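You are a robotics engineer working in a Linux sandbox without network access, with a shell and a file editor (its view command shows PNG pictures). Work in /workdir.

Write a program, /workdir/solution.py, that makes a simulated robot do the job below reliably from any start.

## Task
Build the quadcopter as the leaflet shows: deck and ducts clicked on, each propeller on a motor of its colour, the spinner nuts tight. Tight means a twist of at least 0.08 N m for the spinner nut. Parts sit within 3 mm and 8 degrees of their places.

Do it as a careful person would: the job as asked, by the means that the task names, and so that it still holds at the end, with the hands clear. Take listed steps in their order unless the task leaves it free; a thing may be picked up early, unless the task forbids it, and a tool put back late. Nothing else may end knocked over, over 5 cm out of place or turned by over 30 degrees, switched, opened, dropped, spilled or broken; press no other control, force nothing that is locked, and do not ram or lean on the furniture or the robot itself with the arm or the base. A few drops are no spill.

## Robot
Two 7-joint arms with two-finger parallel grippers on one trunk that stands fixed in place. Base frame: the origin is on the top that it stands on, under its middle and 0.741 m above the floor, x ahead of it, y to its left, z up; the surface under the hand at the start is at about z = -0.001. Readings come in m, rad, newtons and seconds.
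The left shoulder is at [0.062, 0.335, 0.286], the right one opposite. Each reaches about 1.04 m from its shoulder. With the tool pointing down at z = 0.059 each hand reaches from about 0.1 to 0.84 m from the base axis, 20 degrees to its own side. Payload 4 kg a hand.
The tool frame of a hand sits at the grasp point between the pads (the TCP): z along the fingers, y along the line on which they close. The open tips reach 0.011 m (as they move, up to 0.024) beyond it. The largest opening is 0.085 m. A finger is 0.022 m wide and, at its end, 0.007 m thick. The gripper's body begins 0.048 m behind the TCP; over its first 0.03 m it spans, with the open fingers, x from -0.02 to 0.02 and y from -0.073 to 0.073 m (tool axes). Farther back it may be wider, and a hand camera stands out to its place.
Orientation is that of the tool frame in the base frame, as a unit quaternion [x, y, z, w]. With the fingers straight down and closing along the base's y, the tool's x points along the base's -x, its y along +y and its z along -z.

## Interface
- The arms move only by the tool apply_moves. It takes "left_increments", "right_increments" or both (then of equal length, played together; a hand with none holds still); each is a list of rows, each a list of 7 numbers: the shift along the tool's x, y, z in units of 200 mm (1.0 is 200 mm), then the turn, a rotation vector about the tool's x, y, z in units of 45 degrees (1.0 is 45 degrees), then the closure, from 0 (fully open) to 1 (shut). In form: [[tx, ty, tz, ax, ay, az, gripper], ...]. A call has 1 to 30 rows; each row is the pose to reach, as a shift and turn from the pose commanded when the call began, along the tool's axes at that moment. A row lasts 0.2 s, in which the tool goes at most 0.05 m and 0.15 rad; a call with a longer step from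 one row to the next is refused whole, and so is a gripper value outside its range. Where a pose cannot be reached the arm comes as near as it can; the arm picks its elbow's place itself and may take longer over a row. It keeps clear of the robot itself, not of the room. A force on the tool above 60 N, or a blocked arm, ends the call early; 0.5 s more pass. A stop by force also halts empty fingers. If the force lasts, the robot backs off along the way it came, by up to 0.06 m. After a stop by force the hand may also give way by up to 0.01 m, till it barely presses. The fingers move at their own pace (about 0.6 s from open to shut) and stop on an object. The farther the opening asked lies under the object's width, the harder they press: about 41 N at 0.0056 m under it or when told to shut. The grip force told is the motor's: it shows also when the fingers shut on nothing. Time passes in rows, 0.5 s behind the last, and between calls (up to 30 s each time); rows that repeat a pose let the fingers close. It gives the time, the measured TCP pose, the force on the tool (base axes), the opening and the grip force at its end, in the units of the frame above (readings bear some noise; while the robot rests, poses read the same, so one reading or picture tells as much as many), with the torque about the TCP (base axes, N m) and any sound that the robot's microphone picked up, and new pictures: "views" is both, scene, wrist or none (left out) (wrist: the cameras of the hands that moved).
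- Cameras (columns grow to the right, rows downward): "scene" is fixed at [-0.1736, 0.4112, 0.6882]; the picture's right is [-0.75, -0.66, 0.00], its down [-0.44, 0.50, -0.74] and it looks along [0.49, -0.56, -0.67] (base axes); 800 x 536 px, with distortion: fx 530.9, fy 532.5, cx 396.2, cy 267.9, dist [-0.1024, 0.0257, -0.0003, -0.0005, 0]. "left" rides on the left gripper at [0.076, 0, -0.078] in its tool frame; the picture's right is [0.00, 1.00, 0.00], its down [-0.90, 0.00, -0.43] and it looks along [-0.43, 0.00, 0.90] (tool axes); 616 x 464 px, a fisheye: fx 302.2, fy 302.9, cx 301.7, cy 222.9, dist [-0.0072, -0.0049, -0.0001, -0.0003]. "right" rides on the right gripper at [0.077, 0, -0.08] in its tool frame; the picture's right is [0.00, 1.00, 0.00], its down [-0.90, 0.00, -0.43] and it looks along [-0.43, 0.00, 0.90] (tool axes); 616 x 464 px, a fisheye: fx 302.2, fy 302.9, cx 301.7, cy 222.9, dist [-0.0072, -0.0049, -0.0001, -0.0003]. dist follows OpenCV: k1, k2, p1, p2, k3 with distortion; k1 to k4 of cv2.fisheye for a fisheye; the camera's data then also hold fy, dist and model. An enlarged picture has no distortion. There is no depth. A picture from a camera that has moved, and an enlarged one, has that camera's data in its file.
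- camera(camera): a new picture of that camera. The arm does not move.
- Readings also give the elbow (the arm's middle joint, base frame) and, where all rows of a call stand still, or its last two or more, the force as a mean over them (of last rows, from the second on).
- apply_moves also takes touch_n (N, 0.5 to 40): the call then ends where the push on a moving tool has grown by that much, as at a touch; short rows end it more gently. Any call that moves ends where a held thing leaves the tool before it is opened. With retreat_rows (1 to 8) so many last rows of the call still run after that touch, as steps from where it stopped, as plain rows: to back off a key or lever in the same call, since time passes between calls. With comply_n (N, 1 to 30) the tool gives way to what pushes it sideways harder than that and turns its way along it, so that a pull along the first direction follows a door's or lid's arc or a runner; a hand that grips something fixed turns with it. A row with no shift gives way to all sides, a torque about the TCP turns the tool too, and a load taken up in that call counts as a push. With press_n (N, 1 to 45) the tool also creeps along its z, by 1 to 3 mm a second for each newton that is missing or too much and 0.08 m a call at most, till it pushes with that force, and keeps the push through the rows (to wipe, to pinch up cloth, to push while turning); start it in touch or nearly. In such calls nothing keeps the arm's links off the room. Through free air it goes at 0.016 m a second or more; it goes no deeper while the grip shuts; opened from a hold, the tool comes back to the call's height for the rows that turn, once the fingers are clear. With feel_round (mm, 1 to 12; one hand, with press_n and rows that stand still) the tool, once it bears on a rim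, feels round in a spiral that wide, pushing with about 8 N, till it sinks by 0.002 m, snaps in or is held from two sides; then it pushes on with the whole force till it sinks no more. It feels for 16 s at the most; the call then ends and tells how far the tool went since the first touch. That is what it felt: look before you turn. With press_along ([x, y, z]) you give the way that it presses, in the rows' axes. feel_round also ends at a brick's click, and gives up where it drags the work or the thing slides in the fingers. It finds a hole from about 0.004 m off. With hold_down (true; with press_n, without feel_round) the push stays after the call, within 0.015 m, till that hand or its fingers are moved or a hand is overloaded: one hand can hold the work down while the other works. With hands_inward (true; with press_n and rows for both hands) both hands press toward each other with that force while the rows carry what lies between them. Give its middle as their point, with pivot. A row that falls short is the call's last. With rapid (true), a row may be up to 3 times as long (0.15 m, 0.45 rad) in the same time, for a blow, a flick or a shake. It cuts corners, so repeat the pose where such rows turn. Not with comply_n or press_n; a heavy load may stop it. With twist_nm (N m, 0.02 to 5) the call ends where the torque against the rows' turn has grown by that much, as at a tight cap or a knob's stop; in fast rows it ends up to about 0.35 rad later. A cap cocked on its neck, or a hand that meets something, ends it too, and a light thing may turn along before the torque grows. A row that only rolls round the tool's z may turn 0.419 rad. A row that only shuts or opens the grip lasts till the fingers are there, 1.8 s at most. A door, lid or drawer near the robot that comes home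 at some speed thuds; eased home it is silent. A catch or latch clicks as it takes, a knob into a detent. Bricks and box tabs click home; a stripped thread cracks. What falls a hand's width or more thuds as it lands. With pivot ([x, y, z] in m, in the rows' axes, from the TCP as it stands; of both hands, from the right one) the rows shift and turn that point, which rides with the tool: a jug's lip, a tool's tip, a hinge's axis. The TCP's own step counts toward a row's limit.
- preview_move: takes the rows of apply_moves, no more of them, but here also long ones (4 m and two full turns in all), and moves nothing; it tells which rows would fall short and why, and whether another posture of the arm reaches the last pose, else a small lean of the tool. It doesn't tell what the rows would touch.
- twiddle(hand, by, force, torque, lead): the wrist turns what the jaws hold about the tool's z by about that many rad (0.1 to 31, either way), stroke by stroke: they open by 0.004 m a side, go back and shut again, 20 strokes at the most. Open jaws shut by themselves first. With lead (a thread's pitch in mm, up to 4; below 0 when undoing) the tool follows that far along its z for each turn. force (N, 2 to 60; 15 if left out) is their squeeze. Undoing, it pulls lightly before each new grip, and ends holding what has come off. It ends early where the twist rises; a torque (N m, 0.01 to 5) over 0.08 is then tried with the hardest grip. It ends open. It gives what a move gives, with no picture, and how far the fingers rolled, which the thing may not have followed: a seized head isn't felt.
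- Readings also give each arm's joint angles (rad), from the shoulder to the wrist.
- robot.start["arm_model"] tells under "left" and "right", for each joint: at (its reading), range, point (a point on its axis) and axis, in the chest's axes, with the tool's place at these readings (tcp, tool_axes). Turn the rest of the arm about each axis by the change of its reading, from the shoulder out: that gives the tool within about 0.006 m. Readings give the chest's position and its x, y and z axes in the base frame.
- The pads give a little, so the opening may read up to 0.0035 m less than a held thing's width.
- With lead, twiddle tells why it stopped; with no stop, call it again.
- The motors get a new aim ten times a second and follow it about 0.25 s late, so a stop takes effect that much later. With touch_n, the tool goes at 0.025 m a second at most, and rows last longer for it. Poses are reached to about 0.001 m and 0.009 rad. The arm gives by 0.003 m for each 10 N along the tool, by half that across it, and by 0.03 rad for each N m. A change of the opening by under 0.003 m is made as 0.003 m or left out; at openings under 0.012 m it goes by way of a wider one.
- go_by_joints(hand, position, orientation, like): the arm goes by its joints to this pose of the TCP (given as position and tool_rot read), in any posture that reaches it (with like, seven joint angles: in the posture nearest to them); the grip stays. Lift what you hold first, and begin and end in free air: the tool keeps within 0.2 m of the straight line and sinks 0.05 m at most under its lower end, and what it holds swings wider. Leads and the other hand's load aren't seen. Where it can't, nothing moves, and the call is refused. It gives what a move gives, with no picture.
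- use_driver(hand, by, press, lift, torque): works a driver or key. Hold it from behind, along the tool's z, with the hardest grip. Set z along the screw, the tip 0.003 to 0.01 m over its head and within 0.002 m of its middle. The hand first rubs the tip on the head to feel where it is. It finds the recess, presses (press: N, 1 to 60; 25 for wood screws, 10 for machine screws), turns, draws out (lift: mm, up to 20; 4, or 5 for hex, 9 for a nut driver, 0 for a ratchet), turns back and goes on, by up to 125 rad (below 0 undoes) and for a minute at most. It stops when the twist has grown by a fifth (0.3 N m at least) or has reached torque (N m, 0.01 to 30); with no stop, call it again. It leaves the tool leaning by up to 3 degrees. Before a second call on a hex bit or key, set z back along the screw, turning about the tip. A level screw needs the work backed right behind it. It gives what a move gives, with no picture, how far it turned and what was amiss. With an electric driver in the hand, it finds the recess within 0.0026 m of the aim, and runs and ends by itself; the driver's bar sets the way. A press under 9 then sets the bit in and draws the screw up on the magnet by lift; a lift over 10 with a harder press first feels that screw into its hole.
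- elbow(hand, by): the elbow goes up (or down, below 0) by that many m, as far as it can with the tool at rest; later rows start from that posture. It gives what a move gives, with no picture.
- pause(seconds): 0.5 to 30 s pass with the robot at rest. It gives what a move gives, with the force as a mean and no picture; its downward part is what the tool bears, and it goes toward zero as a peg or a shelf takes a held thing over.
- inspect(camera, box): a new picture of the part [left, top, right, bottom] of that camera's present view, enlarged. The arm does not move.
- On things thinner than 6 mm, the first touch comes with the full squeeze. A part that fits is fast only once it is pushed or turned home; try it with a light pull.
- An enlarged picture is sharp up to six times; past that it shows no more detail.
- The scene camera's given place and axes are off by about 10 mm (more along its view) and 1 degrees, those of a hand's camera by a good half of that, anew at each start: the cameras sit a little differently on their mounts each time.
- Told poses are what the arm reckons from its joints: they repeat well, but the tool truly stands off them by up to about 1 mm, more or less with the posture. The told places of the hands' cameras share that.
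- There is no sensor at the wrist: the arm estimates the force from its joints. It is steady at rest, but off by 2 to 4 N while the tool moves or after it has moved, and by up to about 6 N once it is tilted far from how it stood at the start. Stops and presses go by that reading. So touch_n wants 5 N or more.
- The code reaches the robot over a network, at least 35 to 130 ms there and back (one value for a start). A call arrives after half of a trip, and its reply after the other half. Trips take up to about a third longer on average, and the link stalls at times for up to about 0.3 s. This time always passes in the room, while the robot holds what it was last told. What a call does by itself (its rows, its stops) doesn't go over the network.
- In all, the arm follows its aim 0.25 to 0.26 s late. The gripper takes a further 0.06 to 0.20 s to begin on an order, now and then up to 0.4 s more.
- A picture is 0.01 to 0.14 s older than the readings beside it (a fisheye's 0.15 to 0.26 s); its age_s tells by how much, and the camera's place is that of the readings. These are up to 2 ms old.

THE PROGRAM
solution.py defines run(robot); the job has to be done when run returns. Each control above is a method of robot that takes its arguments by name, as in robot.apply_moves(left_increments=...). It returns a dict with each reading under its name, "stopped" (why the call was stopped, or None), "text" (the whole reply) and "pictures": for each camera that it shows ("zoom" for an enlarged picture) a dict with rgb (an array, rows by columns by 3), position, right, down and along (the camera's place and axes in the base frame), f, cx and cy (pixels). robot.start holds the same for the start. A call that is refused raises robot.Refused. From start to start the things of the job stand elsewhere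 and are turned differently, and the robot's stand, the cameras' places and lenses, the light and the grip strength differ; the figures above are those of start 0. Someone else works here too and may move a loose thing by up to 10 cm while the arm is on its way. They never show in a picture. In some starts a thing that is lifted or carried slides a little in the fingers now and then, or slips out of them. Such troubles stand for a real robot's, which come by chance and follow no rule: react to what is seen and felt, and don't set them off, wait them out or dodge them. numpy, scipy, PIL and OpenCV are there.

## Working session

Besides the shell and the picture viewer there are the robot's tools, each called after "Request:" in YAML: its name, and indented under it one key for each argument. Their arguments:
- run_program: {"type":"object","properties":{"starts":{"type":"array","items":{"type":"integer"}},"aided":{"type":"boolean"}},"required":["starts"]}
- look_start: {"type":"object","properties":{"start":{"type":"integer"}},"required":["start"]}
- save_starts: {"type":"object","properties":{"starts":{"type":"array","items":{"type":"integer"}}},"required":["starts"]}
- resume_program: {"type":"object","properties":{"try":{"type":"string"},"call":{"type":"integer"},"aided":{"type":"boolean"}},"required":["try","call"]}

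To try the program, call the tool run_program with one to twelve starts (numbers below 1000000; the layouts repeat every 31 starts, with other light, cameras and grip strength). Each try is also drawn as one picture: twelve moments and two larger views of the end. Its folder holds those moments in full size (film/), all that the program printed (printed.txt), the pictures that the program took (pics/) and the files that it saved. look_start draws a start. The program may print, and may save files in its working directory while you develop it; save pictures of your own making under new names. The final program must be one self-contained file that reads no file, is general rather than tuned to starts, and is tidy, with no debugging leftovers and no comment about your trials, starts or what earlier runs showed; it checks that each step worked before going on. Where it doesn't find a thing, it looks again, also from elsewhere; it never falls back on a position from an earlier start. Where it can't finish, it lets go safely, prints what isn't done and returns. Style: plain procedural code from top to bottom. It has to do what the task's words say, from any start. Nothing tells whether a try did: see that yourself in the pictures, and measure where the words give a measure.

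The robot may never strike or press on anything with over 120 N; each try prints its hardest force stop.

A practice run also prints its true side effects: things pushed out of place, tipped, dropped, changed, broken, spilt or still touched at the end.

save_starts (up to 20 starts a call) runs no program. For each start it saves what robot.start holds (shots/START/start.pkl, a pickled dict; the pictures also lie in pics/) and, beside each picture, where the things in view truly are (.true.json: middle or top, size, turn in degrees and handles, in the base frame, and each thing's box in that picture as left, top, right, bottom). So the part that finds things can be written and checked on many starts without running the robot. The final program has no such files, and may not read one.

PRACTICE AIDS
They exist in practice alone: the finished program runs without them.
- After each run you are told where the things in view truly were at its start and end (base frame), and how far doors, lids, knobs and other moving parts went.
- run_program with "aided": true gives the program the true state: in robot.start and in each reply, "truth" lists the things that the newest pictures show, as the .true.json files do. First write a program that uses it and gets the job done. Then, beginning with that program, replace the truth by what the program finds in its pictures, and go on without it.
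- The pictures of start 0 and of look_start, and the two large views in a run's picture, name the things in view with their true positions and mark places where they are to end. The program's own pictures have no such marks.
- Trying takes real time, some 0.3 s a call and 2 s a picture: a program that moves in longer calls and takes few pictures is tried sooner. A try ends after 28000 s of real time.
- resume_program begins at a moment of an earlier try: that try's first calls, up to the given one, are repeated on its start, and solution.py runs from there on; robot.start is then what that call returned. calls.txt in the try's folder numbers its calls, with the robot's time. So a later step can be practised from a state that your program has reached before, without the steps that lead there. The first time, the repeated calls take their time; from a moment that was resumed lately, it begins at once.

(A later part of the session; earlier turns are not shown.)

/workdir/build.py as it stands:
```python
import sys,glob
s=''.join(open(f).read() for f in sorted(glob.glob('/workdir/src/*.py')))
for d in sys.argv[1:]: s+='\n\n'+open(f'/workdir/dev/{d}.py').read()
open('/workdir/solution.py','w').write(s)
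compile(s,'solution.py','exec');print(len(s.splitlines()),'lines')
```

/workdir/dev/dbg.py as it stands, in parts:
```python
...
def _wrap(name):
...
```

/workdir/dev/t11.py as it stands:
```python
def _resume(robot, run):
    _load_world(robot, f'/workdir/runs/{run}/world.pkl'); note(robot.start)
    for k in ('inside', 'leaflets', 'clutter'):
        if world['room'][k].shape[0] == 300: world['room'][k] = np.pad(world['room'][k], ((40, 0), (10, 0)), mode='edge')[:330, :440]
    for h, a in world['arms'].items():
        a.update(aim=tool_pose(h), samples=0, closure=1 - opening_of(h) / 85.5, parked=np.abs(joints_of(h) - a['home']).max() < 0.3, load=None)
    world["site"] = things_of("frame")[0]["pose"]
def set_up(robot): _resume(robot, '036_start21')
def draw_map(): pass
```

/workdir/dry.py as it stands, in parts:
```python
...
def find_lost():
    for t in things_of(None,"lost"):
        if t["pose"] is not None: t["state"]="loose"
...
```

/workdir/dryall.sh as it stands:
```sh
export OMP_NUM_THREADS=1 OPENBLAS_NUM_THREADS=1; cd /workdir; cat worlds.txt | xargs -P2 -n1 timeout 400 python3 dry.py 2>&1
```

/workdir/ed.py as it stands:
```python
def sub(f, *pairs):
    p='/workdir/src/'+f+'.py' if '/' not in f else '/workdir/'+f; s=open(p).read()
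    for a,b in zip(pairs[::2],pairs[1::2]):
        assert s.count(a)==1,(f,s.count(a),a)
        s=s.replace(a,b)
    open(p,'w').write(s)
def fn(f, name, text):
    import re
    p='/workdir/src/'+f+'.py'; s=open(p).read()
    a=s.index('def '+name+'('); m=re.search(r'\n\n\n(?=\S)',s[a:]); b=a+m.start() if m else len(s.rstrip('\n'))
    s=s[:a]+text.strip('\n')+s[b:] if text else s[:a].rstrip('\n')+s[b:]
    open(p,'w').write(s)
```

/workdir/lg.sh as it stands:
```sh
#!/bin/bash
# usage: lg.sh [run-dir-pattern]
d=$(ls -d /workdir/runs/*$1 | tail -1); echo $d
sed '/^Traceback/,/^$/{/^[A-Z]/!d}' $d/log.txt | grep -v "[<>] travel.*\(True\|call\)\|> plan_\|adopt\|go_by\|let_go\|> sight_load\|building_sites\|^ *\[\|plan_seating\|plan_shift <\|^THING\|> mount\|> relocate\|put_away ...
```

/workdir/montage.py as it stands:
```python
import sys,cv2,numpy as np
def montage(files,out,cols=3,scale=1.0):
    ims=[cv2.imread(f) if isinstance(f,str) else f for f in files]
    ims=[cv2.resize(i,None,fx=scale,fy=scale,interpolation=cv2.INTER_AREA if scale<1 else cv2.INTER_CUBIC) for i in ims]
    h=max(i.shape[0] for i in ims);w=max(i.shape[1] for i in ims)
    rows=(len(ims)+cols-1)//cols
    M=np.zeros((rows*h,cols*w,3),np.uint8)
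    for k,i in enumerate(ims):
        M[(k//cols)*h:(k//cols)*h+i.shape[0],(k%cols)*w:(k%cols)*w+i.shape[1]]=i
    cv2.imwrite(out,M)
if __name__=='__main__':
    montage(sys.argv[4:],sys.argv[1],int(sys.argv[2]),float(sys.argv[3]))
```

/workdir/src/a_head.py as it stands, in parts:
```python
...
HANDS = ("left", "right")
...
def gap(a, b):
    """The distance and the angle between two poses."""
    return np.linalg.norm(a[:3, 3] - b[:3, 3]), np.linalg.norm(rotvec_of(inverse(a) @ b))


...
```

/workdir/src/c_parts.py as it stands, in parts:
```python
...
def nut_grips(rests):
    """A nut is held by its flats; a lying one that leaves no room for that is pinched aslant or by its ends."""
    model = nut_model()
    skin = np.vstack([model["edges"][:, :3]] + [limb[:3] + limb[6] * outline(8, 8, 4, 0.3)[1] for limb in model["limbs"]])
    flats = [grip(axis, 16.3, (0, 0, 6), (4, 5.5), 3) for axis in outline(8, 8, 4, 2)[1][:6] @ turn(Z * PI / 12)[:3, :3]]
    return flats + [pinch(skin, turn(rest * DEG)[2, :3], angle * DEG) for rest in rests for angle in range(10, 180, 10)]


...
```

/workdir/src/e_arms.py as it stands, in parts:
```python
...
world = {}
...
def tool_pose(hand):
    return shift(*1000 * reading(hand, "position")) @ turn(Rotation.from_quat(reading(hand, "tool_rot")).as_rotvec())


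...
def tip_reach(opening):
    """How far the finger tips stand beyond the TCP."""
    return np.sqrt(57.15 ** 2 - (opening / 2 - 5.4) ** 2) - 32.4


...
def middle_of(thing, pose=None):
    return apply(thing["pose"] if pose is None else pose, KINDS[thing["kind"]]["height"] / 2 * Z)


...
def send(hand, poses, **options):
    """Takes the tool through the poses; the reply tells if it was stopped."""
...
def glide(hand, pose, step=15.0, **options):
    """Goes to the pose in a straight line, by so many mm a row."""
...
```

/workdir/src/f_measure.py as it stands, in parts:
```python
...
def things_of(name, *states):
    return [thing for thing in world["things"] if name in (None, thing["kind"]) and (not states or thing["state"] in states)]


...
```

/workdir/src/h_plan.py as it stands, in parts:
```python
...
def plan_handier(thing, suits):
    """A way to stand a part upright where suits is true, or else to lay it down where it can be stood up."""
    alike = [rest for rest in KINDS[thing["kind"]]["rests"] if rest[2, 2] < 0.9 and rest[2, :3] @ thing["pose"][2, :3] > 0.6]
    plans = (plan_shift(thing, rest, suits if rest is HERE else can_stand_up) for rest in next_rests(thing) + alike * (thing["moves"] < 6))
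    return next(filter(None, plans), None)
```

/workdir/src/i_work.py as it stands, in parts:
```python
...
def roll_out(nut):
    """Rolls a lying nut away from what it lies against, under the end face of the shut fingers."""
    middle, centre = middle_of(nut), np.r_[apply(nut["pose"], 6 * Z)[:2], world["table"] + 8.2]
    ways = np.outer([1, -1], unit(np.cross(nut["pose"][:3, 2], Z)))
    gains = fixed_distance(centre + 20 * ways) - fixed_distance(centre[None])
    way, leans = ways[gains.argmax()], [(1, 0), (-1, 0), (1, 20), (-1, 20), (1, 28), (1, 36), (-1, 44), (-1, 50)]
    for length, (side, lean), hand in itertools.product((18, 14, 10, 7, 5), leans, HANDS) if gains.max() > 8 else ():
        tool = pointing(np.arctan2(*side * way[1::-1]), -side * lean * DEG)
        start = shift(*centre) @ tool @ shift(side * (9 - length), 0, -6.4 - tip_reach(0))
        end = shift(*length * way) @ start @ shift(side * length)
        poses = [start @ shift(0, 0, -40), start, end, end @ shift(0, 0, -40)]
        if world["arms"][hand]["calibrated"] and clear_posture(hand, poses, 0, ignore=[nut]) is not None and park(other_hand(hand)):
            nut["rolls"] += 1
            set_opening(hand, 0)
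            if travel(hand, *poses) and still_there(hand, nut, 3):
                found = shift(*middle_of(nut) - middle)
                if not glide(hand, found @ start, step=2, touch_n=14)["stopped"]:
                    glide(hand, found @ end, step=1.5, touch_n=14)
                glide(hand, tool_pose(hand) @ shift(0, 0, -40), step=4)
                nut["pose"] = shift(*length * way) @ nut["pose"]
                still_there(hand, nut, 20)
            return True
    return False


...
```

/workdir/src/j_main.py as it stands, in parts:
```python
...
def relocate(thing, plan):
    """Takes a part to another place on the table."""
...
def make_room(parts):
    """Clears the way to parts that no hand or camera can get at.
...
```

```bash
cd /workdir && python3 - <<'E'
exec(open('ed.py').read())
sub('c_parts','skin = np.vstack([model["edges"][:, :3]] + [','skin = np.vstack([-0.01 * Z, model["edges"][:, :3]] + [')
E
cat dev/t8.py; cat > dev/t13.py <<'E'
_wrap('roll_out')
def build(steps):
    for t in world['things']: t.setdefault('rolls', 0)
    nut = min(things_of('nut'), key=lambda t: middle_of(t)[1])
    for _ in range(8):
        if things_of(None, 'lost'): find_lost()
        if nut['pose'][2, 2] > 0.9: break
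        plan = plan_handier(nut, bool)
        relocate(nut, plan) if plan else make_room([nut])
E
python3 build.py dbg t11 t13; (bash dryall.sh > tmp/dryall.txt 2>&1 &)
```

```text
def build(steps):
    survey()
    world["site"] = things_of("frame")[0]["pose"]
    for k in range(14):
        if things_of(None, "lost"): find_lost()
        todo = [t for t in things_of("nut", "loose") if t["pose"][2, 2] < 0.9]
        _p('==== ADVANCE', ['nut'] * len(todo))
        if not todo: break
        t = todo[k % len(todo)]
        plan = plan_handier(t, can_stand_up)
        relocate(t, plan) if plan else make_room([t])
2528 lines
```

Request:
resume_program:
  try: "036_start21"
  call: 122

```text
start 21: the program crashed; ended at 332 s after 46 calls; force stops 0; side effects: none; picture: runs/040_start21/film.png
truly, at the start (base frame, m): quadcopter frame middle [0.379, -0.124, 0.02], turned -123.0 degrees; flight board middle [0.174, -0.075, 0.005], turned 1.0 degrees; small camera middle [0.516, -0.01, 0.012], turned -5.0 degrees; flight battery middle [0.329, -0.375, 0.012], turned -150.0 degrees; orange propeller middle [0.396, -0.292, 0.019], turned -77.0 degrees; green propeller middle [0.437, -0.283, 0.019], turned -77.0 degrees; green propeller middle [0.478, -0.274, 0.019], turned -77.0 degrees; orange propeller middle [0.519, -0.265, 0.019], turned -77.0 degrees; battery deck middle [0.552, -0.363, 0.005], turned -125.0 degrees; propeller duct middle [0.211, 0.049, 0.012], turned 170.0 degrees; propeller duct middle [0.373, 0.058, 0.012], turned -13.0 degrees; propeller duct middle [0.446, 0.232, 0.012], turned 89.0 degrees; propeller duct middle [0.166, 0.176, 0.012], turned 82.0 degrees; spinner nut middle [0.647, -0.336, 0.006], turned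 -169.0 degrees; spinner nut middle [0.474, 0.043, 0.006], turned -3.0 degrees; spinner nut middle [0.56, -0.191, 0.006], turned -11.0 degrees
truly, at the end (base frame, m): quadcopter frame middle [0.379, -0.124, 0.02], turned -123.0 degrees; flight board middle [0.174, -0.075, 0.005], turned 1.0 degrees; small camera middle [0.516, -0.01, 0.012], turned -5.0 degrees; flight battery middle [0.211, -0.271, 0.012], turned 175.0 degrees; orange propeller middle [0.396, -0.292, 0.019], turned -77.0 degrees; green propeller middle [0.437, -0.283, 0.019], turned -77.0 degrees; green propeller middle [0.478, -0.274, 0.019], turned -77.0 degrees; orange propeller middle [0.519, -0.265, 0.019], turned -77.0 degrees; battery deck middle [0.552, -0.363, 0.005], turned -125.0 degrees; propeller duct middle [0.211, 0.049, 0.012], turned 170.0 degrees; propeller duct middle [0.373, 0.058, 0.012], turned -13.0 degrees; propeller duct middle [0.446, 0.232, 0.012], turned 89.0 degrees; propeller duct middle [0.166, 0.176, 0.012], turned 82.0 degrees; spinner nut middle [0.647, -0.336, 0.006], turned -169.0 degrees; spinner nut middle [0.474, 0.043, 0.006], turned -3.0 degrees; spinner nut middle [0.56, -0.191, 0.006], turned -11.0 degrees
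Traceback (most recent call last):
  File "solution.py", line 2477, in run
    try: _run(_Robot(robot))
         ~~~~^^^^^^^^^^^^^^^
  File "solution.py", line 2358, in run
    build(steps)
    ~~~~~^^^^^^^
  File "solution.py", line 2525, in build
    if things_of(None, 'lost'): find_lost()
                                ~~~~~~~~~^^
  File "solution.py", line 2411, in g
    try: r = f(*a, **k)
             ~^^^^^^^^^
  File "solution.py", line 1638, in find_lost
    look_round(thing)
    ~~~~~~~~~~^^^^^^^
  File "solution.py", line 2411, in g
    try: r = f(*a, **k)
             ~^^^^^^^^^
  File "solution.py", line 1631, in look_round
    look_for(thing, place_of(thing), distance)
    ~~~~~~~~^^^^^^^^^^^^^^^^^^^^^^^^^^^^^^^^^^
  File "solution.py", line 1614, in look_for
    name, hand = thing["kind"], look_at(place, distance, world["dice"].uniform(-2.3, 2.3))
                                ~~~~~~~^^^^^^^^^^^^^^^^^^^^^^^^^^^^^^^^^^^^^^^^^^^^^^^^^^^
  File "solution.py", line 2411, in g
    try: r = f(*a, **k)
             ~^^^^^^^^^
  File "solution.py", line 1573, in look_at
    take_stock(hand)
    ~~~~~~~~~~^^^^^^
  File "solution.py", line 1544, in take_stock
    for spot in candidates(view, name)[:8] if things_of(name, "lost") else ():
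                ~~~~~~~~~~^^^^^^^^^^^^
  File "solution.py", line 1450, in candidates
    unknown = grown(view["seen"], -8) & world["room"]["inside"] & ~known & ~world["foreign"]
              ~~~~~~~~~~~~~~~~~~~~~~~~~~~~~~~~~~~~~~~~~~~~~~~~~~~~~~~~~~~^~~~~~~~~~~~~~~~~~~
ValueError: operands could not be broadcast together with shapes (330,440) (300,440)
```

```bash
cd /workdir && bash lg.sh 040_start21 | cut -c1-220 | head -70
```

```text
/workdir/runs/040_start21
< plan_shift None (0.1s)
< plan_shift None (0.3s)
< plan_shift None (0.1s)
> make_room [{'kind': 'nut', 'pose': array([[ -0. , 0.12, 0.99, 337.3 ],
 > roll_out <nut loose [ 337.3 -463.68 5.73] yaw -6.8 tilt 90.0> [call 0 t 227.9]
 fit 1 nut e0.79 c0.97 ok [ 338.5 -461.44 6.88] yaw -7.6 tilt 90.0 moved [ 1.2 2.23 -0.07]
 #6 {'touch_n': 14} pos [ 346.1 -448.7 35.1] F [-2.4, -0.4, 2.6] open 0.0 34.5 []
 #7 {'touch_n': 14} pos [ 348.7 -430.1 31. ] F [-2.7, -1.2, 1.6] open 0.0 33.9 []
 fit 2 nut e0.76 c0.60 ok [ 338.08 -461.64 6.93] yaw -8.5 tilt 90.0 moved [-0.31 2. -0.02]
 < roll_out True (15.3s)
< make_room True (15.3s)
< plan_shift None (0.1s)
< plan_shift None (0.3s)
< plan_shift None (0.1s)
> make_room [{'kind': 'nut', 'pose': array([[ -0. , 0.15, 0.99, 338.08],
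 > roll_out <nut loose [ 338.08 -461.64 6.93] yaw -8.5 tilt 90.0> [call 9 t 251.9]
 fit 3 nut e0.75 c0.97 ok [ 338.36 -460.71 6.61] yaw -7.3 tilt 90.0 moved [ 0.28 0.93 -0.34]
 #13 {'touch_n': 14} pos [ 346.4 -447.3 33.7] F [-2.1, 1.4, 3.4] open 0.0 34.2 []
 #14 {'touch_n': 14} pos [ 350.3 -421.9 26. ] F [-0.5, -0.7, 3.5] open 0.0 34.6 []
 fit 4 nut e0.71 c0.87 ok [ 338.52 -458.96 6.85] yaw -6.4 tilt 90.0 moved [-0.62 -1.16 -0.1 ]
 < roll_out True (11.1s)
< make_room True (11.1s)
< plan_shift None (0.1s)
< plan_shift None (0.5s)
< plan_shift None (0.1s)
> make_room [{'kind': 'nut', 'pose': array([[ -0. , 0.11, 0.99, 338.52],
 > roll_out <nut loose [ 338.52 -458.96 6.85] yaw -6.4 tilt 90.0> [call 16 t 267.2]
 fit 5 nut e0.81 c0.97 ok [ 338.63 -461.6 7.19] yaw -8.0 tilt 90.0 moved [-0.51 -1.63 0.24]
 #20 {'touch_n': 14} pos [ 345.9 -451.5 37.4] F [-1.0, 0.6, 2.5] open 0.0 34.5 []
 #21 {'touch_n': 14} pos [ 349.4 -419.5 26.7] F [-2.1, 0.9, 3.3] open 0.0 34.8 []
 fit 6 nut e0.81 c0.60 ok [ 338.27 -459.84 6.9 ] yaw -8.3 tilt 90.0 moved [ 0.05 1.87 -0.05]
 < roll_out True (10.8s)
< make_room True (10.8s)
< plan_shift None (0.1s)
< plan_shift None (0.4s)
< plan_shift None (0.1s)
> make_room [{'kind': 'nut', 'pose': array([[ -0. , 0.14, 0.99, 338.27],
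 > roll_out <nut loose [ 338.27 -459.84 6.9 ] yaw -8.3 tilt 90.0> [call 23 t 283.4]
 fit 7 nut e0.82 c0.97 ok [ 338.25 -460.81 7.03] yaw -7.4 tilt 90.0 moved [-0.02 -0.97 0.08]
 #27 {'touch_n': 14} pos [ 345.6 -450.5 37. ] F [-1.9, 3.3, 1.4] open 0.0 34.8 []
 #28 {'touch_n': 14} pos [ 350.6 -419.1 26.3] F [-1.1, 0.7, 1.4] open 0.0 34.6 []
 fit 8 nut e0.68 c0.87 ok [ 338.75 -458.09 6.86] yaw -6.5 tilt 90.0 moved [-0.8 -1.76 -0.09]
 < roll_out True (10.9s)
< make_room True (10.9s)
< plan_shift None (0.1s)
< plan_shift None (0.5s)
< plan_shift None (0.1s)
> make_room [{'kind': 'nut', 'pose': array([[ 0. , 0.11, 0.99, 338.75],
 > clear_away <battery loose [ 328. -374.78 -2.47] yaw 31.3 tilt 0.0> [call 30 t 299.5]
 > take_hold <battery loose [ 328. -374.78 -2.47] yaw 31.3 tilt 0.0> <plan left w30 o46.0 cost 2.04 hold [ 0. 1.76 28.97] yaw -90.0 tilt 170.0 target [ 216. -272. -1.82] yaw 1.3 tilt 0.0> [call 30 t 299.5]
 fit 9 battery e0.65 c0.72 ok [ 329.98 -374.59 -1.22] yaw 30.5 tilt 0.0 moved [ 1.98 0.19 -0.01]
 fit 10 battery e0.77 c0.72 ok [ 329.56 -374.43 -1.44] yaw 30.4 tilt 0.0 moved [-0.42 0.16 -0.24]
 #39 {'touch_n': 7} pos [ 328.6 -372.7 27.2] F [-0.2, 0.6, 1.0] open 0.046 0.0 []
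 < take_hold True (10.8s)
 > lift left [call 40 t 320.0]
 < lift True (2.0s)
 > set_down left [ 216. -272. -1.82] yaw 1.3 tilt 0.0 [call 41 t 323.2]
 < travel False (1.7s)
 < set_down False (1.7s)
 < relocate False (15.0s)
 < clear_away False (18.0s)
< make_room False (18.0s)
> find_lost [call 43 t 326.6]
 > look_round <battery lost [ 216.61 -273.92 194.47] yaw 1.4 tilt 0.3> [call 43 t 326.6]
 > look_at [ 216.58 -273.85 -1.82] 230 0.4337801389186051 [call 43 t 326.6]
Traceback (most recent call last):
ValueError: operands could not be broadcast together with shapes (330,440) (300,440) 
TIME 331.6 calls 46 real 72
ARM left True [-0.44 0.27 4.76] [13.52 5.51 -4.13] -1.2
```

```bash
cd /workdir && d=runs/040_start21; python3 montage.py tmp/m.png 4 0.6 $d/f00[1-8].jpg; ls $d/film; grep -n "travel" $d/log.txt | head -4; sed -n 1,12p $d/calls.txt | cut -c1-200
```

```text
00_228s.png
01_241s.png
02_241s.png
03_253s.png
04_267s.png
05_267s.png
06_283s.png
07_283s.png
08_300s.png
09_316s.png
10_316s.png
11_332s.png
10:    > travel left [ 347.1  -432.22   69.45] yaw 83.2 tilt 152.0 [ 344.87 -450.86   34.13] yaw 83.2 tilt 152.0 [ 347.11 -432.17   29.44] yaw 83.2 tilt 152.0 [ 349.34 -413.52   64.76] yaw 83.2 tilt 152.0 [call 1 t 229.8]
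11:    < travel True  (6.1s)
27:    > travel left [ 349.57 -425.32   66.68] yaw 81.5 tilt 144.0 [ 346.1  -448.57   34.32] yaw 81.5 tilt 144.0 [ 349.84 -423.52   26.09] yaw 81.5 tilt 144.0 [ 353.31 -400.27   58.45] yaw 81.5 tilt 144.0 [call 10 t 253.5]
28:    < travel True  (1.2s)
1 1.8 s apply_moves
2 3.0 s apply_moves
3 10.7 s go_by_joints
4 15.9 s go_by_joints
5 20.4 s go_by_joints
6 20.5 s camera
7 25.0 s go_by_joints
8 25.0 s camera
9 29.3 s go_by_joints
10 29.3 s camera
11 43.1 s go_by_joints
12 43.9 s apply_moves
```

View /workdir/tmp/m.png

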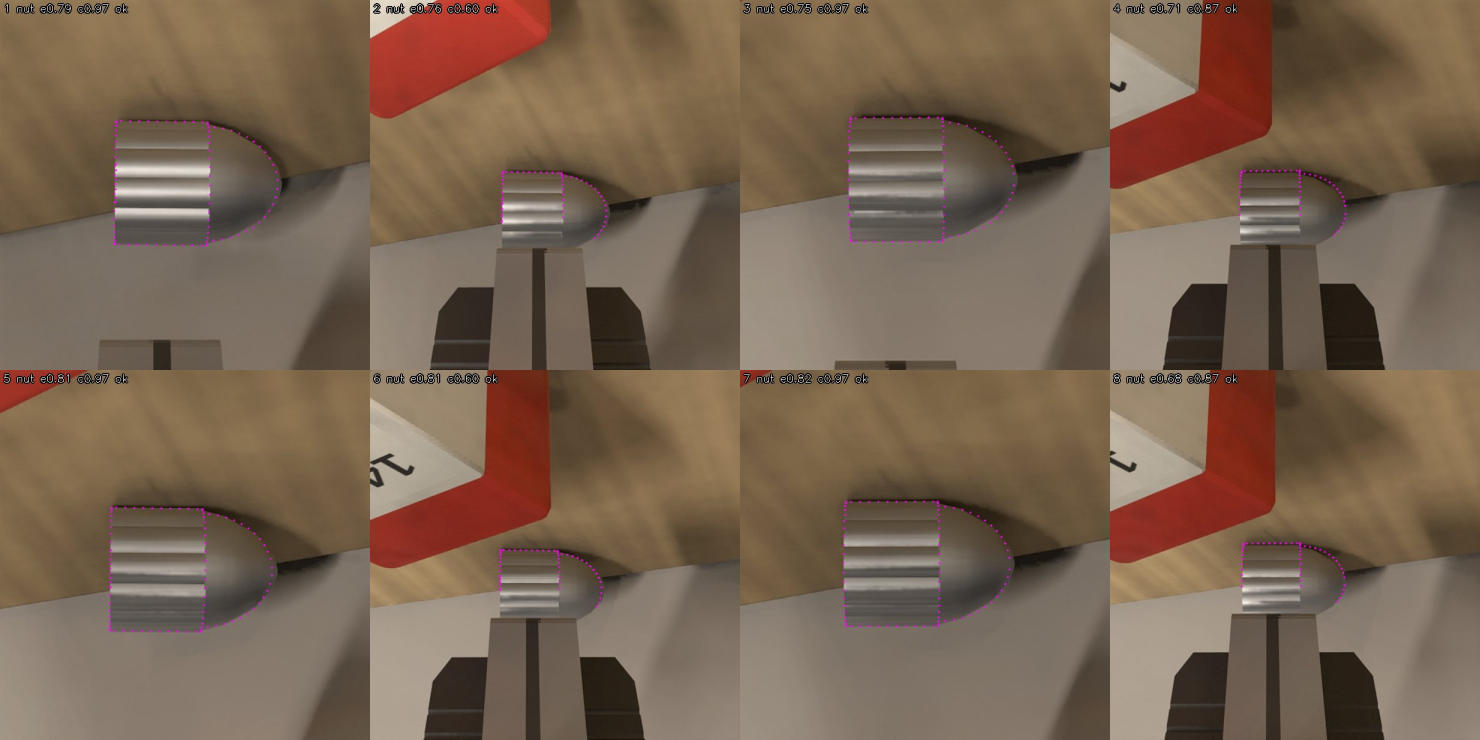

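```bash
cd /workdir && python3 - <<'E'
exec(open('ed.py').read())
sub('i_work','-6.4 - tip_reach(0))','-8.2 - tip_reach(0))',
'''                if not glide(hand, found @ start, step=2, touch_n=14)["stopped"]:
                    glide(hand, found @ end, step=1.5, touch_n=14)
''','''                glide(hand, found @ start, step=3, touch_n=8)
                if gap(tool_pose(hand), found @ start)[0] < 3:
                    send(hand, list(found @ np.array([start] * 5 + [*np.linspace(start, end, length + 2)])), press_n=8)
''')
sub('dev/t11.py','''    for h, a in world['arms'].items():''','''    if np.shape(world['foreign']) == (300, 440): world['foreign'] = np.pad(world['foreign'], ((40, 0), (10, 0)), mode='edge')[:330, :440]
    for h, a in world['arms'].items():''')
E
python3 build.py dbg t11 t13; cat tmp/dryall.txt | cut -c1-250
```

```text
2530 lines
4_start0   ok  cpu 44 robot 1512 wall 4 r:deck.r r:batt.l nut moves 4
4_start1   ok  cpu 61 robot 1642 wall 3 r:boar.l s:SLIDE nut moves 7
5_start2   ok  cpu 57 robot 1521 wall 2 r:deck.l nut moves 7
4_start3   MISSING [('nut', [[696.0, -281.0]])] cpu 41 robot 1241 wall 3 r:fram.r r:deck.l s:SLIDE nut moves 3
```

Request:
resume_program:
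  try: "036_start21"
  call: 122

```text
start 21: the program ran to its end; ended at 436 s after 103 calls; force stops 0; side effects: none; picture: runs/041_start21/film.png
truly, at the start (base frame, m): quadcopter frame middle [0.379, -0.124, 0.02], turned -123.0 degrees; flight board middle [0.174, -0.075, 0.005], turned 1.0 degrees; small camera middle [0.516, -0.01, 0.012], turned -5.0 degrees; flight battery middle [0.329, -0.375, 0.012], turned -150.0 degrees; orange propeller middle [0.396, -0.292, 0.019], turned -77.0 degrees; green propeller middle [0.437, -0.283, 0.019], turned -77.0 degrees; green propeller middle [0.478, -0.274, 0.019], turned -77.0 degrees; orange propeller middle [0.519, -0.265, 0.019], turned -77.0 degrees; battery deck middle [0.552, -0.363, 0.005], turned -125.0 degrees; propeller duct middle [0.211, 0.049, 0.012], turned 170.0 degrees; propeller duct middle [0.373, 0.058, 0.012], turned -13.0 degrees; propeller duct middle [0.446, 0.232, 0.012], turned 89.0 degrees; propeller duct middle [0.166, 0.176, 0.012], turned 82.0 degrees; spinner nut middle [0.647, -0.336, 0.006], turned -169.0 degrees; spinner nut middle [0.474, 0.043, 0.006], turned -3.0 degrees; spinner nut middle [0.56, -0.191, 0.006], turned -11.0 degrees
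truly, at the end (base frame, m): quadcopter frame middle [0.379, -0.124, 0.02], turned -123.0 degrees; flight board middle [0.174, -0.075, 0.005], turned 1.0 degrees; small camera middle [0.516, -0.01, 0.012], turned -5.0 degrees; flight battery middle [0.215, -0.273, 0.012], turned -179.0 degrees; orange propeller middle [0.396, -0.292, 0.019], turned -77.0 degrees; green propeller middle [0.437, -0.283, 0.019], turned -77.0 degrees; green propeller middle [0.478, -0.274, 0.019], turned -77.0 degrees; orange propeller middle [0.519, -0.265, 0.019], turned -77.0 degrees; battery deck middle [0.552, -0.363, 0.005], turned -125.0 degrees; propeller duct middle [0.211, 0.049, 0.012], turned 170.0 degrees; propeller duct middle [0.373, 0.058, 0.012], turned -13.0 degrees; propeller duct middle [0.446, 0.232, 0.012], turned 89.0 degrees; propeller duct middle [0.166, 0.176, 0.012], turned 82.0 degrees; spinner nut middle [0.647, -0.336, 0.006], turned -169.0 degrees; spinner nut middle [0.474, 0.043, 0.006], turned -3.0 degrees; spinner nut middle [0.56, -0.191, 0.006], turned -11.0 degrees
Not fitted: camera, flight board, deck, battery, duct, duct, duct, duct, orange propeller, green propeller, orange propeller, green propeller, spinner nut, spinner nut, spinner nut, spinner nut.
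```

```bash
cd /workdir && bash lg.sh 041_start21 | grep -v plan_shift | cut -c1-240 | head -90; d=runs/041_start21; python3 montage.py tmp/m.png 4 0.5 $d/f00[1-8].jpg
```

```text
/workdir/runs/041_start21
> make_room [{'kind': 'nut', 'pose': array([[ -0. , 0.12, 0.99, 337.3 ],
 > roll_out <nut loose [ 337.3 -463.68 5.73] yaw -6.8 tilt 90.0> [call 0 t 227.9]
 fit 1 nut e0.79 c0.97 ok [ 338.51 -461.72 6.83] yaw -8.0 tilt 90.0 moved [ 1.21 1.95 -0.13]
 #6 {'touch_n': 8} pos [ 346.2 -447.4 37.3] F [-2.0, 1.8, 1.8] open 0.0 34.4 []
 #7 {'press_n': 8} pos [ 347.9 -437.3 23.7] F [-4.5, -3.1, 8.6] open 0.0 34.7 []
 fit 2 nut e0.92 c0.60 ok [ 337.79 -463.7 6.92] yaw -7.9 tilt 90.0 moved [ 0.02 0.92 -0.03]
 < roll_out True (16.9s)
< make_room True (16.9s)
> make_room [{'kind': 'nut', 'pose': array([[ -0. , 0.14, 0.99, 337.79],
 > roll_out <nut loose [ 337.79 -463.7 6.92] yaw -7.9 tilt 90.0> [call 9 t 251.6]
 fit 3 nut e0.78 c0.97 ok [ 337.83 -466.25 7.17] yaw -7.1 tilt 90.0 moved [ 0.04 -2.55 0.21]
 #13 {'touch_n': 8} pos [ 345.4 -451.7 35.4] F [-1.1, 0.7, 2.3] open 0.0 34.4 []
 #14 {'press_n': 8} pos [ 350.2 -436.1 23.8] F [0.5, -3.3, 9.3] open 0.0 34.6 []
 fit 4 nut e0.65 c0.60 ok [ 338.75 -464.29 6.96] yaw 1.6 tilt 90.0 moved [-0.91 -3.38 0.01]
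 < roll_out True (12.0s)
< make_room True (12.0s)
> make_room [{'kind': 'nut', 'pose': array([[ -0. , -0.03, 1. , 338.75],
 > roll_out <nut loose [ 338.75 -464.29 6.96] yaw 1.6 tilt 90.0> [call 16 t 265.8]
 fit 5 nut e0.85 c0.97 ok [ 337.03 -464.22 6.77] yaw -6.8 tilt 90.0 moved [ 0.42 -1.39 -0.18]
 #20 {'touch_n': 8} pos [ 343. -450.4 35.8] F [-1.2, -0.7, 2.1] open 0.0 34.4 []
 #21 {'press_n': 8} pos [ 342.4 -437.2 23.6] F [-2.1, -5.4, 8.5] open 0.0 34.1 []
 fit 6 nut e0.60 c0.60 ok [ 338.43 -464.8 6.97] yaw 9.8 tilt 90.0 moved [ 0.58 -1.11 0.02]
 < roll_out True (12.5s)
< make_room True (12.5s)
> make_room [{'kind': 'nut', 'pose': array([[ -0. , -0.17, 0.99, 338.43],
 > roll_out <nut loose [ 338.43 -464.8 6.97] yaw 9.8 tilt 90.0> [call 23 t 280.1]
 fit 7 nut e0.86 c0.97 ok [ 337.66 -464.92 6.98] yaw -4.9 tilt 90.0 moved [-0.77 -0.12 0.03]
 #27 {'touch_n': 8} pos [ 341.3 -454.6 38.5] F [-2.6, 1.8, 3.9] open 0.0 34.3 STOP ["stopped in row 15 (left hand): touch
 #28 {'press_n': 8} pos [ 341.5 -435.3 30.4] F [-0.3, 1.5, 7.0] open 0.0 34.2 []
 fit 8 nut e0.81 c0.94 ok [ 336.91 -453.33 6.86] yaw -0.6 tilt 90.0 moved [-0.73 1.54 -0.09]
 < roll_out True (12.6s)
< make_room True (12.6s)
> make_room [{'kind': 'nut', 'pose': array([[ 0. , 0.01, 1. , 336.91],
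 > clear_away <battery loose [ 328. -374.78 -2.47] yaw 31.3 tilt 0.0> [call 30 t 295.4]
 > take_hold <battery loose [ 328. -374.78 -2.47] yaw 31.3 tilt 0.0> <plan left w30 o46.0 cost 2.04 hold [ 0. 1.76 28.97] yaw -90.0 tilt 170.0 target [ 216. -272. -1.82] yaw 1.3 tilt 0.0> [call 30 t 295.4]
 fit 9 battery e0.68 c0.72 ok [ 329.59 -374.68 -1.21] yaw 30.6 tilt 0.0 moved [ 1.59 0.09 -0. ]
 fit 10 battery e0.70 c0.72 ok [ 329.49 -374.63 -1.51] yaw 30.4 tilt 0.0 moved [-0.1 0.06 -0.31]
 #38 {'touch_n': 7} pos [ 328.8 -372.9 27.4] F [-2.4, 0.9, 1.1] open 0.046 0.1 []
 < take_hold True (11.7s)
 > lift left [call 39 t 317.2]
 < lift True (2.7s)
 > set_down left [ 216. -272. -1.82] yaw 1.3 tilt 0.0 [call 40 t 320.3]
 fit 11 battery e0.81 c0.88 ok [ 215.69 -271.65 34.32] yaw 1.4 tilt 0.9 moved [-0.13 0.91 -0.48]
 < sight_load True held [-4.13 0.11 29.32] yaw -90.2 tilt 169.1 (0.8s)
 #45 {'touch_n': 8} pos [ 216.3 -270.1 34.4] F [-1.2, 0.4, 1.9] open 0.0299 42.1 []
 #46 {'touch_n': 7} pos [ 216.3 -270.2 28.4] F [-2.3, 0.8, 1.9] open 0.0299 42.5 []
 fit 12 battery e0.72 c0.83 ok [ 215.82 -272.86 -1.14] yaw 1.5 tilt 0.0 moved [-0.18 -0.86 0.07]
 < set_down True (10.1s)
 < relocate True (24.4s)
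 < clear_away True (27.2s)
< make_room True (27.2s)
 > take_hold <nut loose [ 336.91 -453.33 6.86] yaw -0.6 tilt 90.0> <plan left w23.305787148704965 o39.305787148704965 cost 8.57 hold [-14.86 9.56 5.95] yaw -151.5 tilt 72.8 target [445.26 118.68 6.34] yaw 119.4 tilt 90.0> [call 49 t 332.8]
 fit 13 nut e0.72 c0.97 ok [ 336.94 -453.15 6.86] yaw -0.2 tilt 90.0 moved [ 0.03 0.18 -0.1 ]
 fit 14 nut e0.67 c0.98 ok [ 336.67 -453.86 6.9 ] yaw -0.3 tilt 90.0 moved [-0.27 -0.72 -0.05]
 #57 {'touch_n': 7} pos [ 342.6 -444.5 21.2] F [-3.4, 3.0, 4.0] open 0.0387 0.0 []
 < take_hold True (9.1s)
 > lift left [call 58 t 349.4]
 < lift True (2.4s)
 > set_down left [445.26 118.68 6.34] yaw 119.4 tilt 90.0 [call 59 t 352.6]
 fit 15 nut e0.78 c0.97 ok [445.04 117.79 42.58] yaw 122.6 tilt 91.7 moved [ 0.29 -0.66 -0.61]
 < sight_load True held [-10.05 9.51 13.21] yaw 177.7 tilt 74.7 (0.8s)
 #66 {'touch_n': 8} pos [434.4 120.6 28.9] F [-0.1, 2.8, 3.4] open 0.0229 43.4 []
 #67 {'touch_n': 7} pos [434.3 120.7 22.8] F [-0.9, 1.4, 2.9] open 0.0229 42.5 []
 fit 16 nut e0.83 c0.98 ok [445.02 119.28 6.9 ] yaw 123.5 tilt 90.0 moved [-0.24 0.59 -0.05]
 < set_down True (18.2s)
< relocate True (29.7s)
 > take_hold <nut loose [445.02 119.28 6.9 ] yaw 123.5 tilt 90.0> <plan left w16.3 o32.3 cost 9.93 hold [-20.18 -0. 17.54] yaw 0.0 tilt 120.0 target [344. 208. -1.82] yaw 65.4 tilt 0.0> [call 70 t 373.1]
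 fit 17 nut e0.80 c0.98 ok [444.12 120.48 6.8 ] yaw 123.2 tilt 90.0 moved [-0.9 1.21 -0.15]
 fit 18 nut e0.77 c0.98 ok [444.07 120.72 6.81] yaw 123.2 tilt 90.0 moved [-0.05 0.23 -0.14]
 #80 {'touch_n': 7} pos [434. 135.5 27.1] F [-3.2, 0.4, 3.3] open 0.0325 0.0 []
 < take_hold True (11.5s)
 > lift left [call 81 t 394.0]
 < lift True (3.2s)
 > set_down left [344. 208. -1.82] yaw 65.4 tilt 0.0 [call 82 t 397.2]
 SWING left delta [ 0.19 0.18 -0.06 -0.05 -0.4 -0.48 0.49] max 0.49 time 3.2 joint err 0.768 pose err [0.36 0. ]
 fit 19 nut e0.82 c0.98 ok [344.18 208.06 34.71] yaw 65.3 tilt 0.2 moved [ 0.32 -0.19 -0.13]
 < sight_load True held [-5.43 0.37 26.63] yaw 0.2 tilt 119.8 (0.8s)
 #92 {'touch_n': 8} pos [335.1 189.7 26.7] F [0.9, 1.1, 2.1] open 0.0156 41.9 []
 #93 {'touch_n': 7} pos [334.9 189.6 21.3] F [0.8, 1.2, 2.6] open 0.0156 42.1 []
 fit 20 nut e0.82 c0.98 ok [344.23 207.8 -1.15] yaw 65.4 tilt 0.0 moved [ 0.23 -0.2 0.06]
 < set_down True (28.8s)
< relocate True (43.6s)
 SWING left delta [-0.68 -0.35 0.08 -0.03 1.26 1.49 -0.23] max 1.49 time 5.0 joint err 0.177 pose err [0.33 0.01]
TIME 435.7 calls 99 real 165
ARM left True [-0.44 0.27 4.76] [13.52 5.51 -4.13] -1.2
ARM right True [ 0.71 -3.57 -2.17] [-1.05 14.26 -0.92] -2.43
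ROOM {'front': -65, 'right': -546, 'back': 731} 12.999999999999998
```

View /workdir/tmp/m.png

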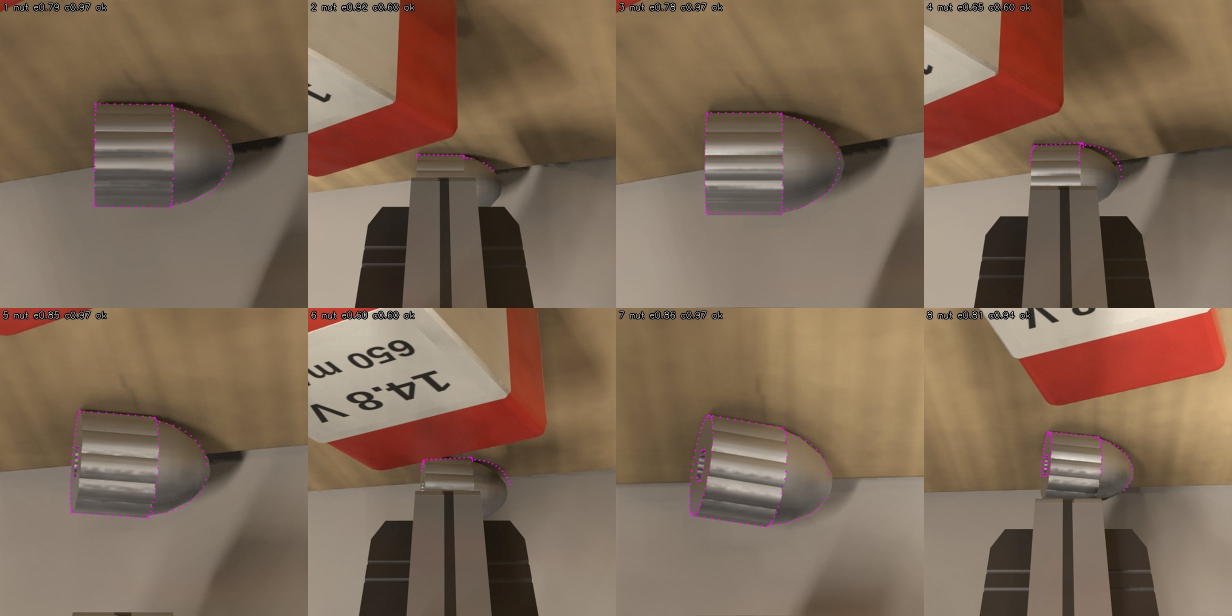

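```bash
cd /workdir && grep -n "> travel" runs/041_start21/log.txt | head -4 | cut -c1-250; cut -c1-250 tmp/dryall.txt
```

```text
10:    > travel left [ 347.85 -425.98   68.13] yaw 83.2 tilt 144.0 [ 345.06 -449.32   35.77] yaw 83.2 tilt 144.0 [ 348.06 -424.18   27.54] yaw 83.2 tilt 144.0 [ 350.85 -400.83   59.91] yaw 83.2 tilt 144.0 [call 1 t 229.7]
27:    > travel left [ 349.03 -426.21   68.13] yaw 82.1 tilt 144.0 [ 345.81 -449.5    35.77] yaw 82.1 tilt 144.0 [ 349.28 -424.41   27.54] yaw 82.1 tilt 144.0 [ 352.5  -401.12   59.91] yaw 82.1 tilt 144.0 [call 10 t 253.0]
44:    > travel left [ 343.66 -425.45   68.13] yaw 91.6 tilt 144.0 [ 344.32 -448.96   35.77] yaw 91.6 tilt 144.0 [ 343.61 -423.64   27.54] yaw 91.6 tilt 144.0 [ 342.94 -400.14   59.91] yaw 91.6 tilt 144.0 [call 17 t 267.2]
61:    > travel left [ 339.29 -434.5    72.92] yaw 99.8 tilt 152.0 [ 342.48 -453.01   37.6 ] yaw 99.8 tilt 152.0 [ 338.   -427.03   31.03] yaw 99.8 tilt 152.0 [ 334.81 -408.53   66.34] yaw 99.8 tilt 152.0 [call 24 t 281.7]
4_start0   ok  cpu 44 robot 1512 wall 4 r:deck.r r:batt.l nut moves 4
4_start1   ok  cpu 61 robot 1642 wall 3 r:boar.l s:SLIDE nut moves 7
5_start2   ok  cpu 57 robot 1521 wall 2 r:deck.l nut moves 7
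4_start3   MISSING [('nut', [[696.0, -281.0]])] cpu 41 robot 1241 wall 3 r:fram.r r:deck.l s:SLIDE nut moves 3
4_start4   ok  cpu 50 robot 1540 wall 3 r:came.r r:duct.l nut moves 6
7_start5   ok  cpu 53 robot 1571 wall 3 r:fram.l r:came.l r:deck~r nut moves 6
5_start6   ok  cpu 47 robot 1536 wall 6 r:fram.l r:deck.r r:batt.l nut moves 4
   WALL -1 22.0 [494. -58. 155.] ['glide', 'set_down', 'relocate', 'g']
   WALL -1 22.0 [494. -58. 155.] ['set_opening', 'let_go', 'set_down', 'relocate']
7_start7   ok  cpu 78 robot 1675 wall -1 r:fram.r r:boar.r r:deck.r r:gree.r r:duct.l s:SLIDE nut moves 7
5_start8   ok  cpu 42 robot 1492 wall 3 s:SLIDE nut moves 5
5_start9   ok  cpu 46 robot 1548 wall 9 r:deck~r nut moves 6
_start10   ok  cpu 50 robot 1515 wall 4 r:deck.r nut moves 7
```

```bash
cd /workdir && python3 - <<'E'
exec(open('ed.py').read())
sub('i_work','''    way, leans = ways[gains.argmax()], [(1, 0), (-1, 0), (1, 20), (-1, 20), (1, 28), (1, 36), (-1, 44), (-1, 50)]
    for length, (side, lean), hand in itertools.product((18, 14, 10, 7, 5), leans, HANDS) if gains.max() > 8 else ():
''','''    way, strokes = ways[gains.argmax()], itertools.product((0, 12, 20, 24, 27, 30), (16, 12, 8), (1, -1), HANDS)
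    for lean, length, side, hand in strokes if gains.max() > 8 else ():
''','side * (9 - length)','side * (8 - length)')
E
cat why.py; sleep 420; cut -c1-250 tmp/dryall.txt | tail -n +14
```

```text
import sys; A=sys.argv[1:]; sys.argv=['x']; exec(open('/workdir/dry.py').read().replace("__name__=='__main__'","False"))
def stuck(f):
    w,jobs=pickle.load(open(f'tmp/stuck_{f}.pkl','rb')); world.clear(); world.update(w); S.update(t=0,wall=1e3,log=[]); return jobs
def culprit(hand,tools,opening,thing):
    c,r=balls_on_tool(tools,opening); hb=np.tile(hand_balls(opening),(len(c),1)); r=np.tile(r+1.5*(r>8),len(c)); c=c.reshape(-1,3)
    o=c-shoulder_of(hand)
    D={'table':c[:,2]-world['arms'][hand]['table']+2,'room':room_distance(c),'base':np.minimum(np.hypot(np.hypot(*o.T[:2]),np.maximum(o[:,2],0))-52,np.linalg.norm(o,axis=1)-80)}
    for i,(m,p) in enumerate(world['fixtures']): D['fix%d'%i]=distance_to(m,p,c)
    for i,t in enumerate(things_of(None,'loose','seated')):
        if t is not thing: D[t['kind']+str(i)]=distance_to(KINDS[t['kind']]['model'],t['pose'],c)
    k=min(D,key=lambda k:(D[k]-r).min()); return '%s %.1f %s'%(k,(D[k]-r).min()-1,hb[(D[k]-r).argmin()].round())
if A:
    jobs=stuck(A[0]); name,seat=jobs[0]; fr=things_of('frame')[0]; print(ps(fr['pose']),seat[:3,3],(fr['pose']@seat)[:3,3])
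    for t in things_of(name,'loose'):
        print(ps(t['pose']))
        for seating in (True,False):
            W=ways_to_pick(t,fr['pose']@seat if seating else shift(0,0,world['table']),seating); print(' ways',seating,[(w['hand'][0],round(np.degrees(np.arccos(w['tool'][2,2])))) for w in W])
        for h in holds(t,t['pose'],t['pose'],False)[:int(A[1]) if A[1:] else 8]:
            g=t['pose']@h['tool']
            print('  ',ps(h['tool']),[(hd[0],free_posture(hd,stations(g)) is not None) for hd in HANDS],culprit('right',[stations(g)[0]@shift(0,0,-b) for b in range(0,45,3)],h['width']+8,t))
_start11   MISSING [('nut', [[523.0, -680.0]])] cpu 77 robot 1421 wall 2 r:fram.l r:boar.r r:deck.r s:noroll s:SLIDE s:noroll s:noroll s:noroll s:noroll s:noroll s:noroll s:noroll s:noroll s:noroll s:noroll s:noroll s:noroll s:noroll s:noroll s:norol
_start12   ok  cpu 76 robot 1850 wall 2 r:fram.r r:came.r r:deck.r r:duct.r r:gree.r r:oran~r r:gree.r s:ROLL nut moves 8
_start13   ok  cpu 54 robot 1516 wall 3 r:deck.l nut moves 7
_start14   ok  cpu 48 robot 1497 wall 7 r:deck.l nut moves 6
_start16   ok  cpu 61 robot 1606 wall 4 r:fram.l r:came~r r:deck~r s:SLIDE nut moves 6
_start17   ok  cpu 52 robot 1637 wall 3 r:fram.r r:came.r r:deck.r s:SLIDE nut moves 6
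_start15   MISSING [('duct', [[155.0, -47.0]]), ('nut', [[216.0, -208.0], [404.0, 198.0], [206.0, -7.0]])] cpu 140 robot 872 wall 4 !travel duct.l! !travel duct.l! !travel duct.l! !travel duct.l! !travel duct.l! !travel oran.l! !travel gree.l! !trave
_start18   ok  cpu 44 robot 1512 wall 3 s:SLIDE nut moves 6
_start19   ok  cpu 54 robot 1546 wall 4 r:deck.r s:SLIDE nut moves 6
_start20   ok  cpu 57 robot 1607 wall 1 r:came.l r:deck.l s:ROLL nut moves 6
   WALL -0 1.0 [ 334. -475.   63.] ['glide', 'lift', 'relocate', 'g']
   WALL -1 1.0 [ 339. -475.   84.] ['<genexpr>', 'travel', 'g', 'set_down']
_start21   ok  cpu 59 robot 1623 wall -1 r:fram.l r:deck.r s:ROLL nut moves 8
_start22   ok  cpu 58 robot 1541 wall 2 r:fram.l nut moves 8
_start23   ok  cpu 48 robot 1548 wall 3 r:deck~r nut moves 5
```

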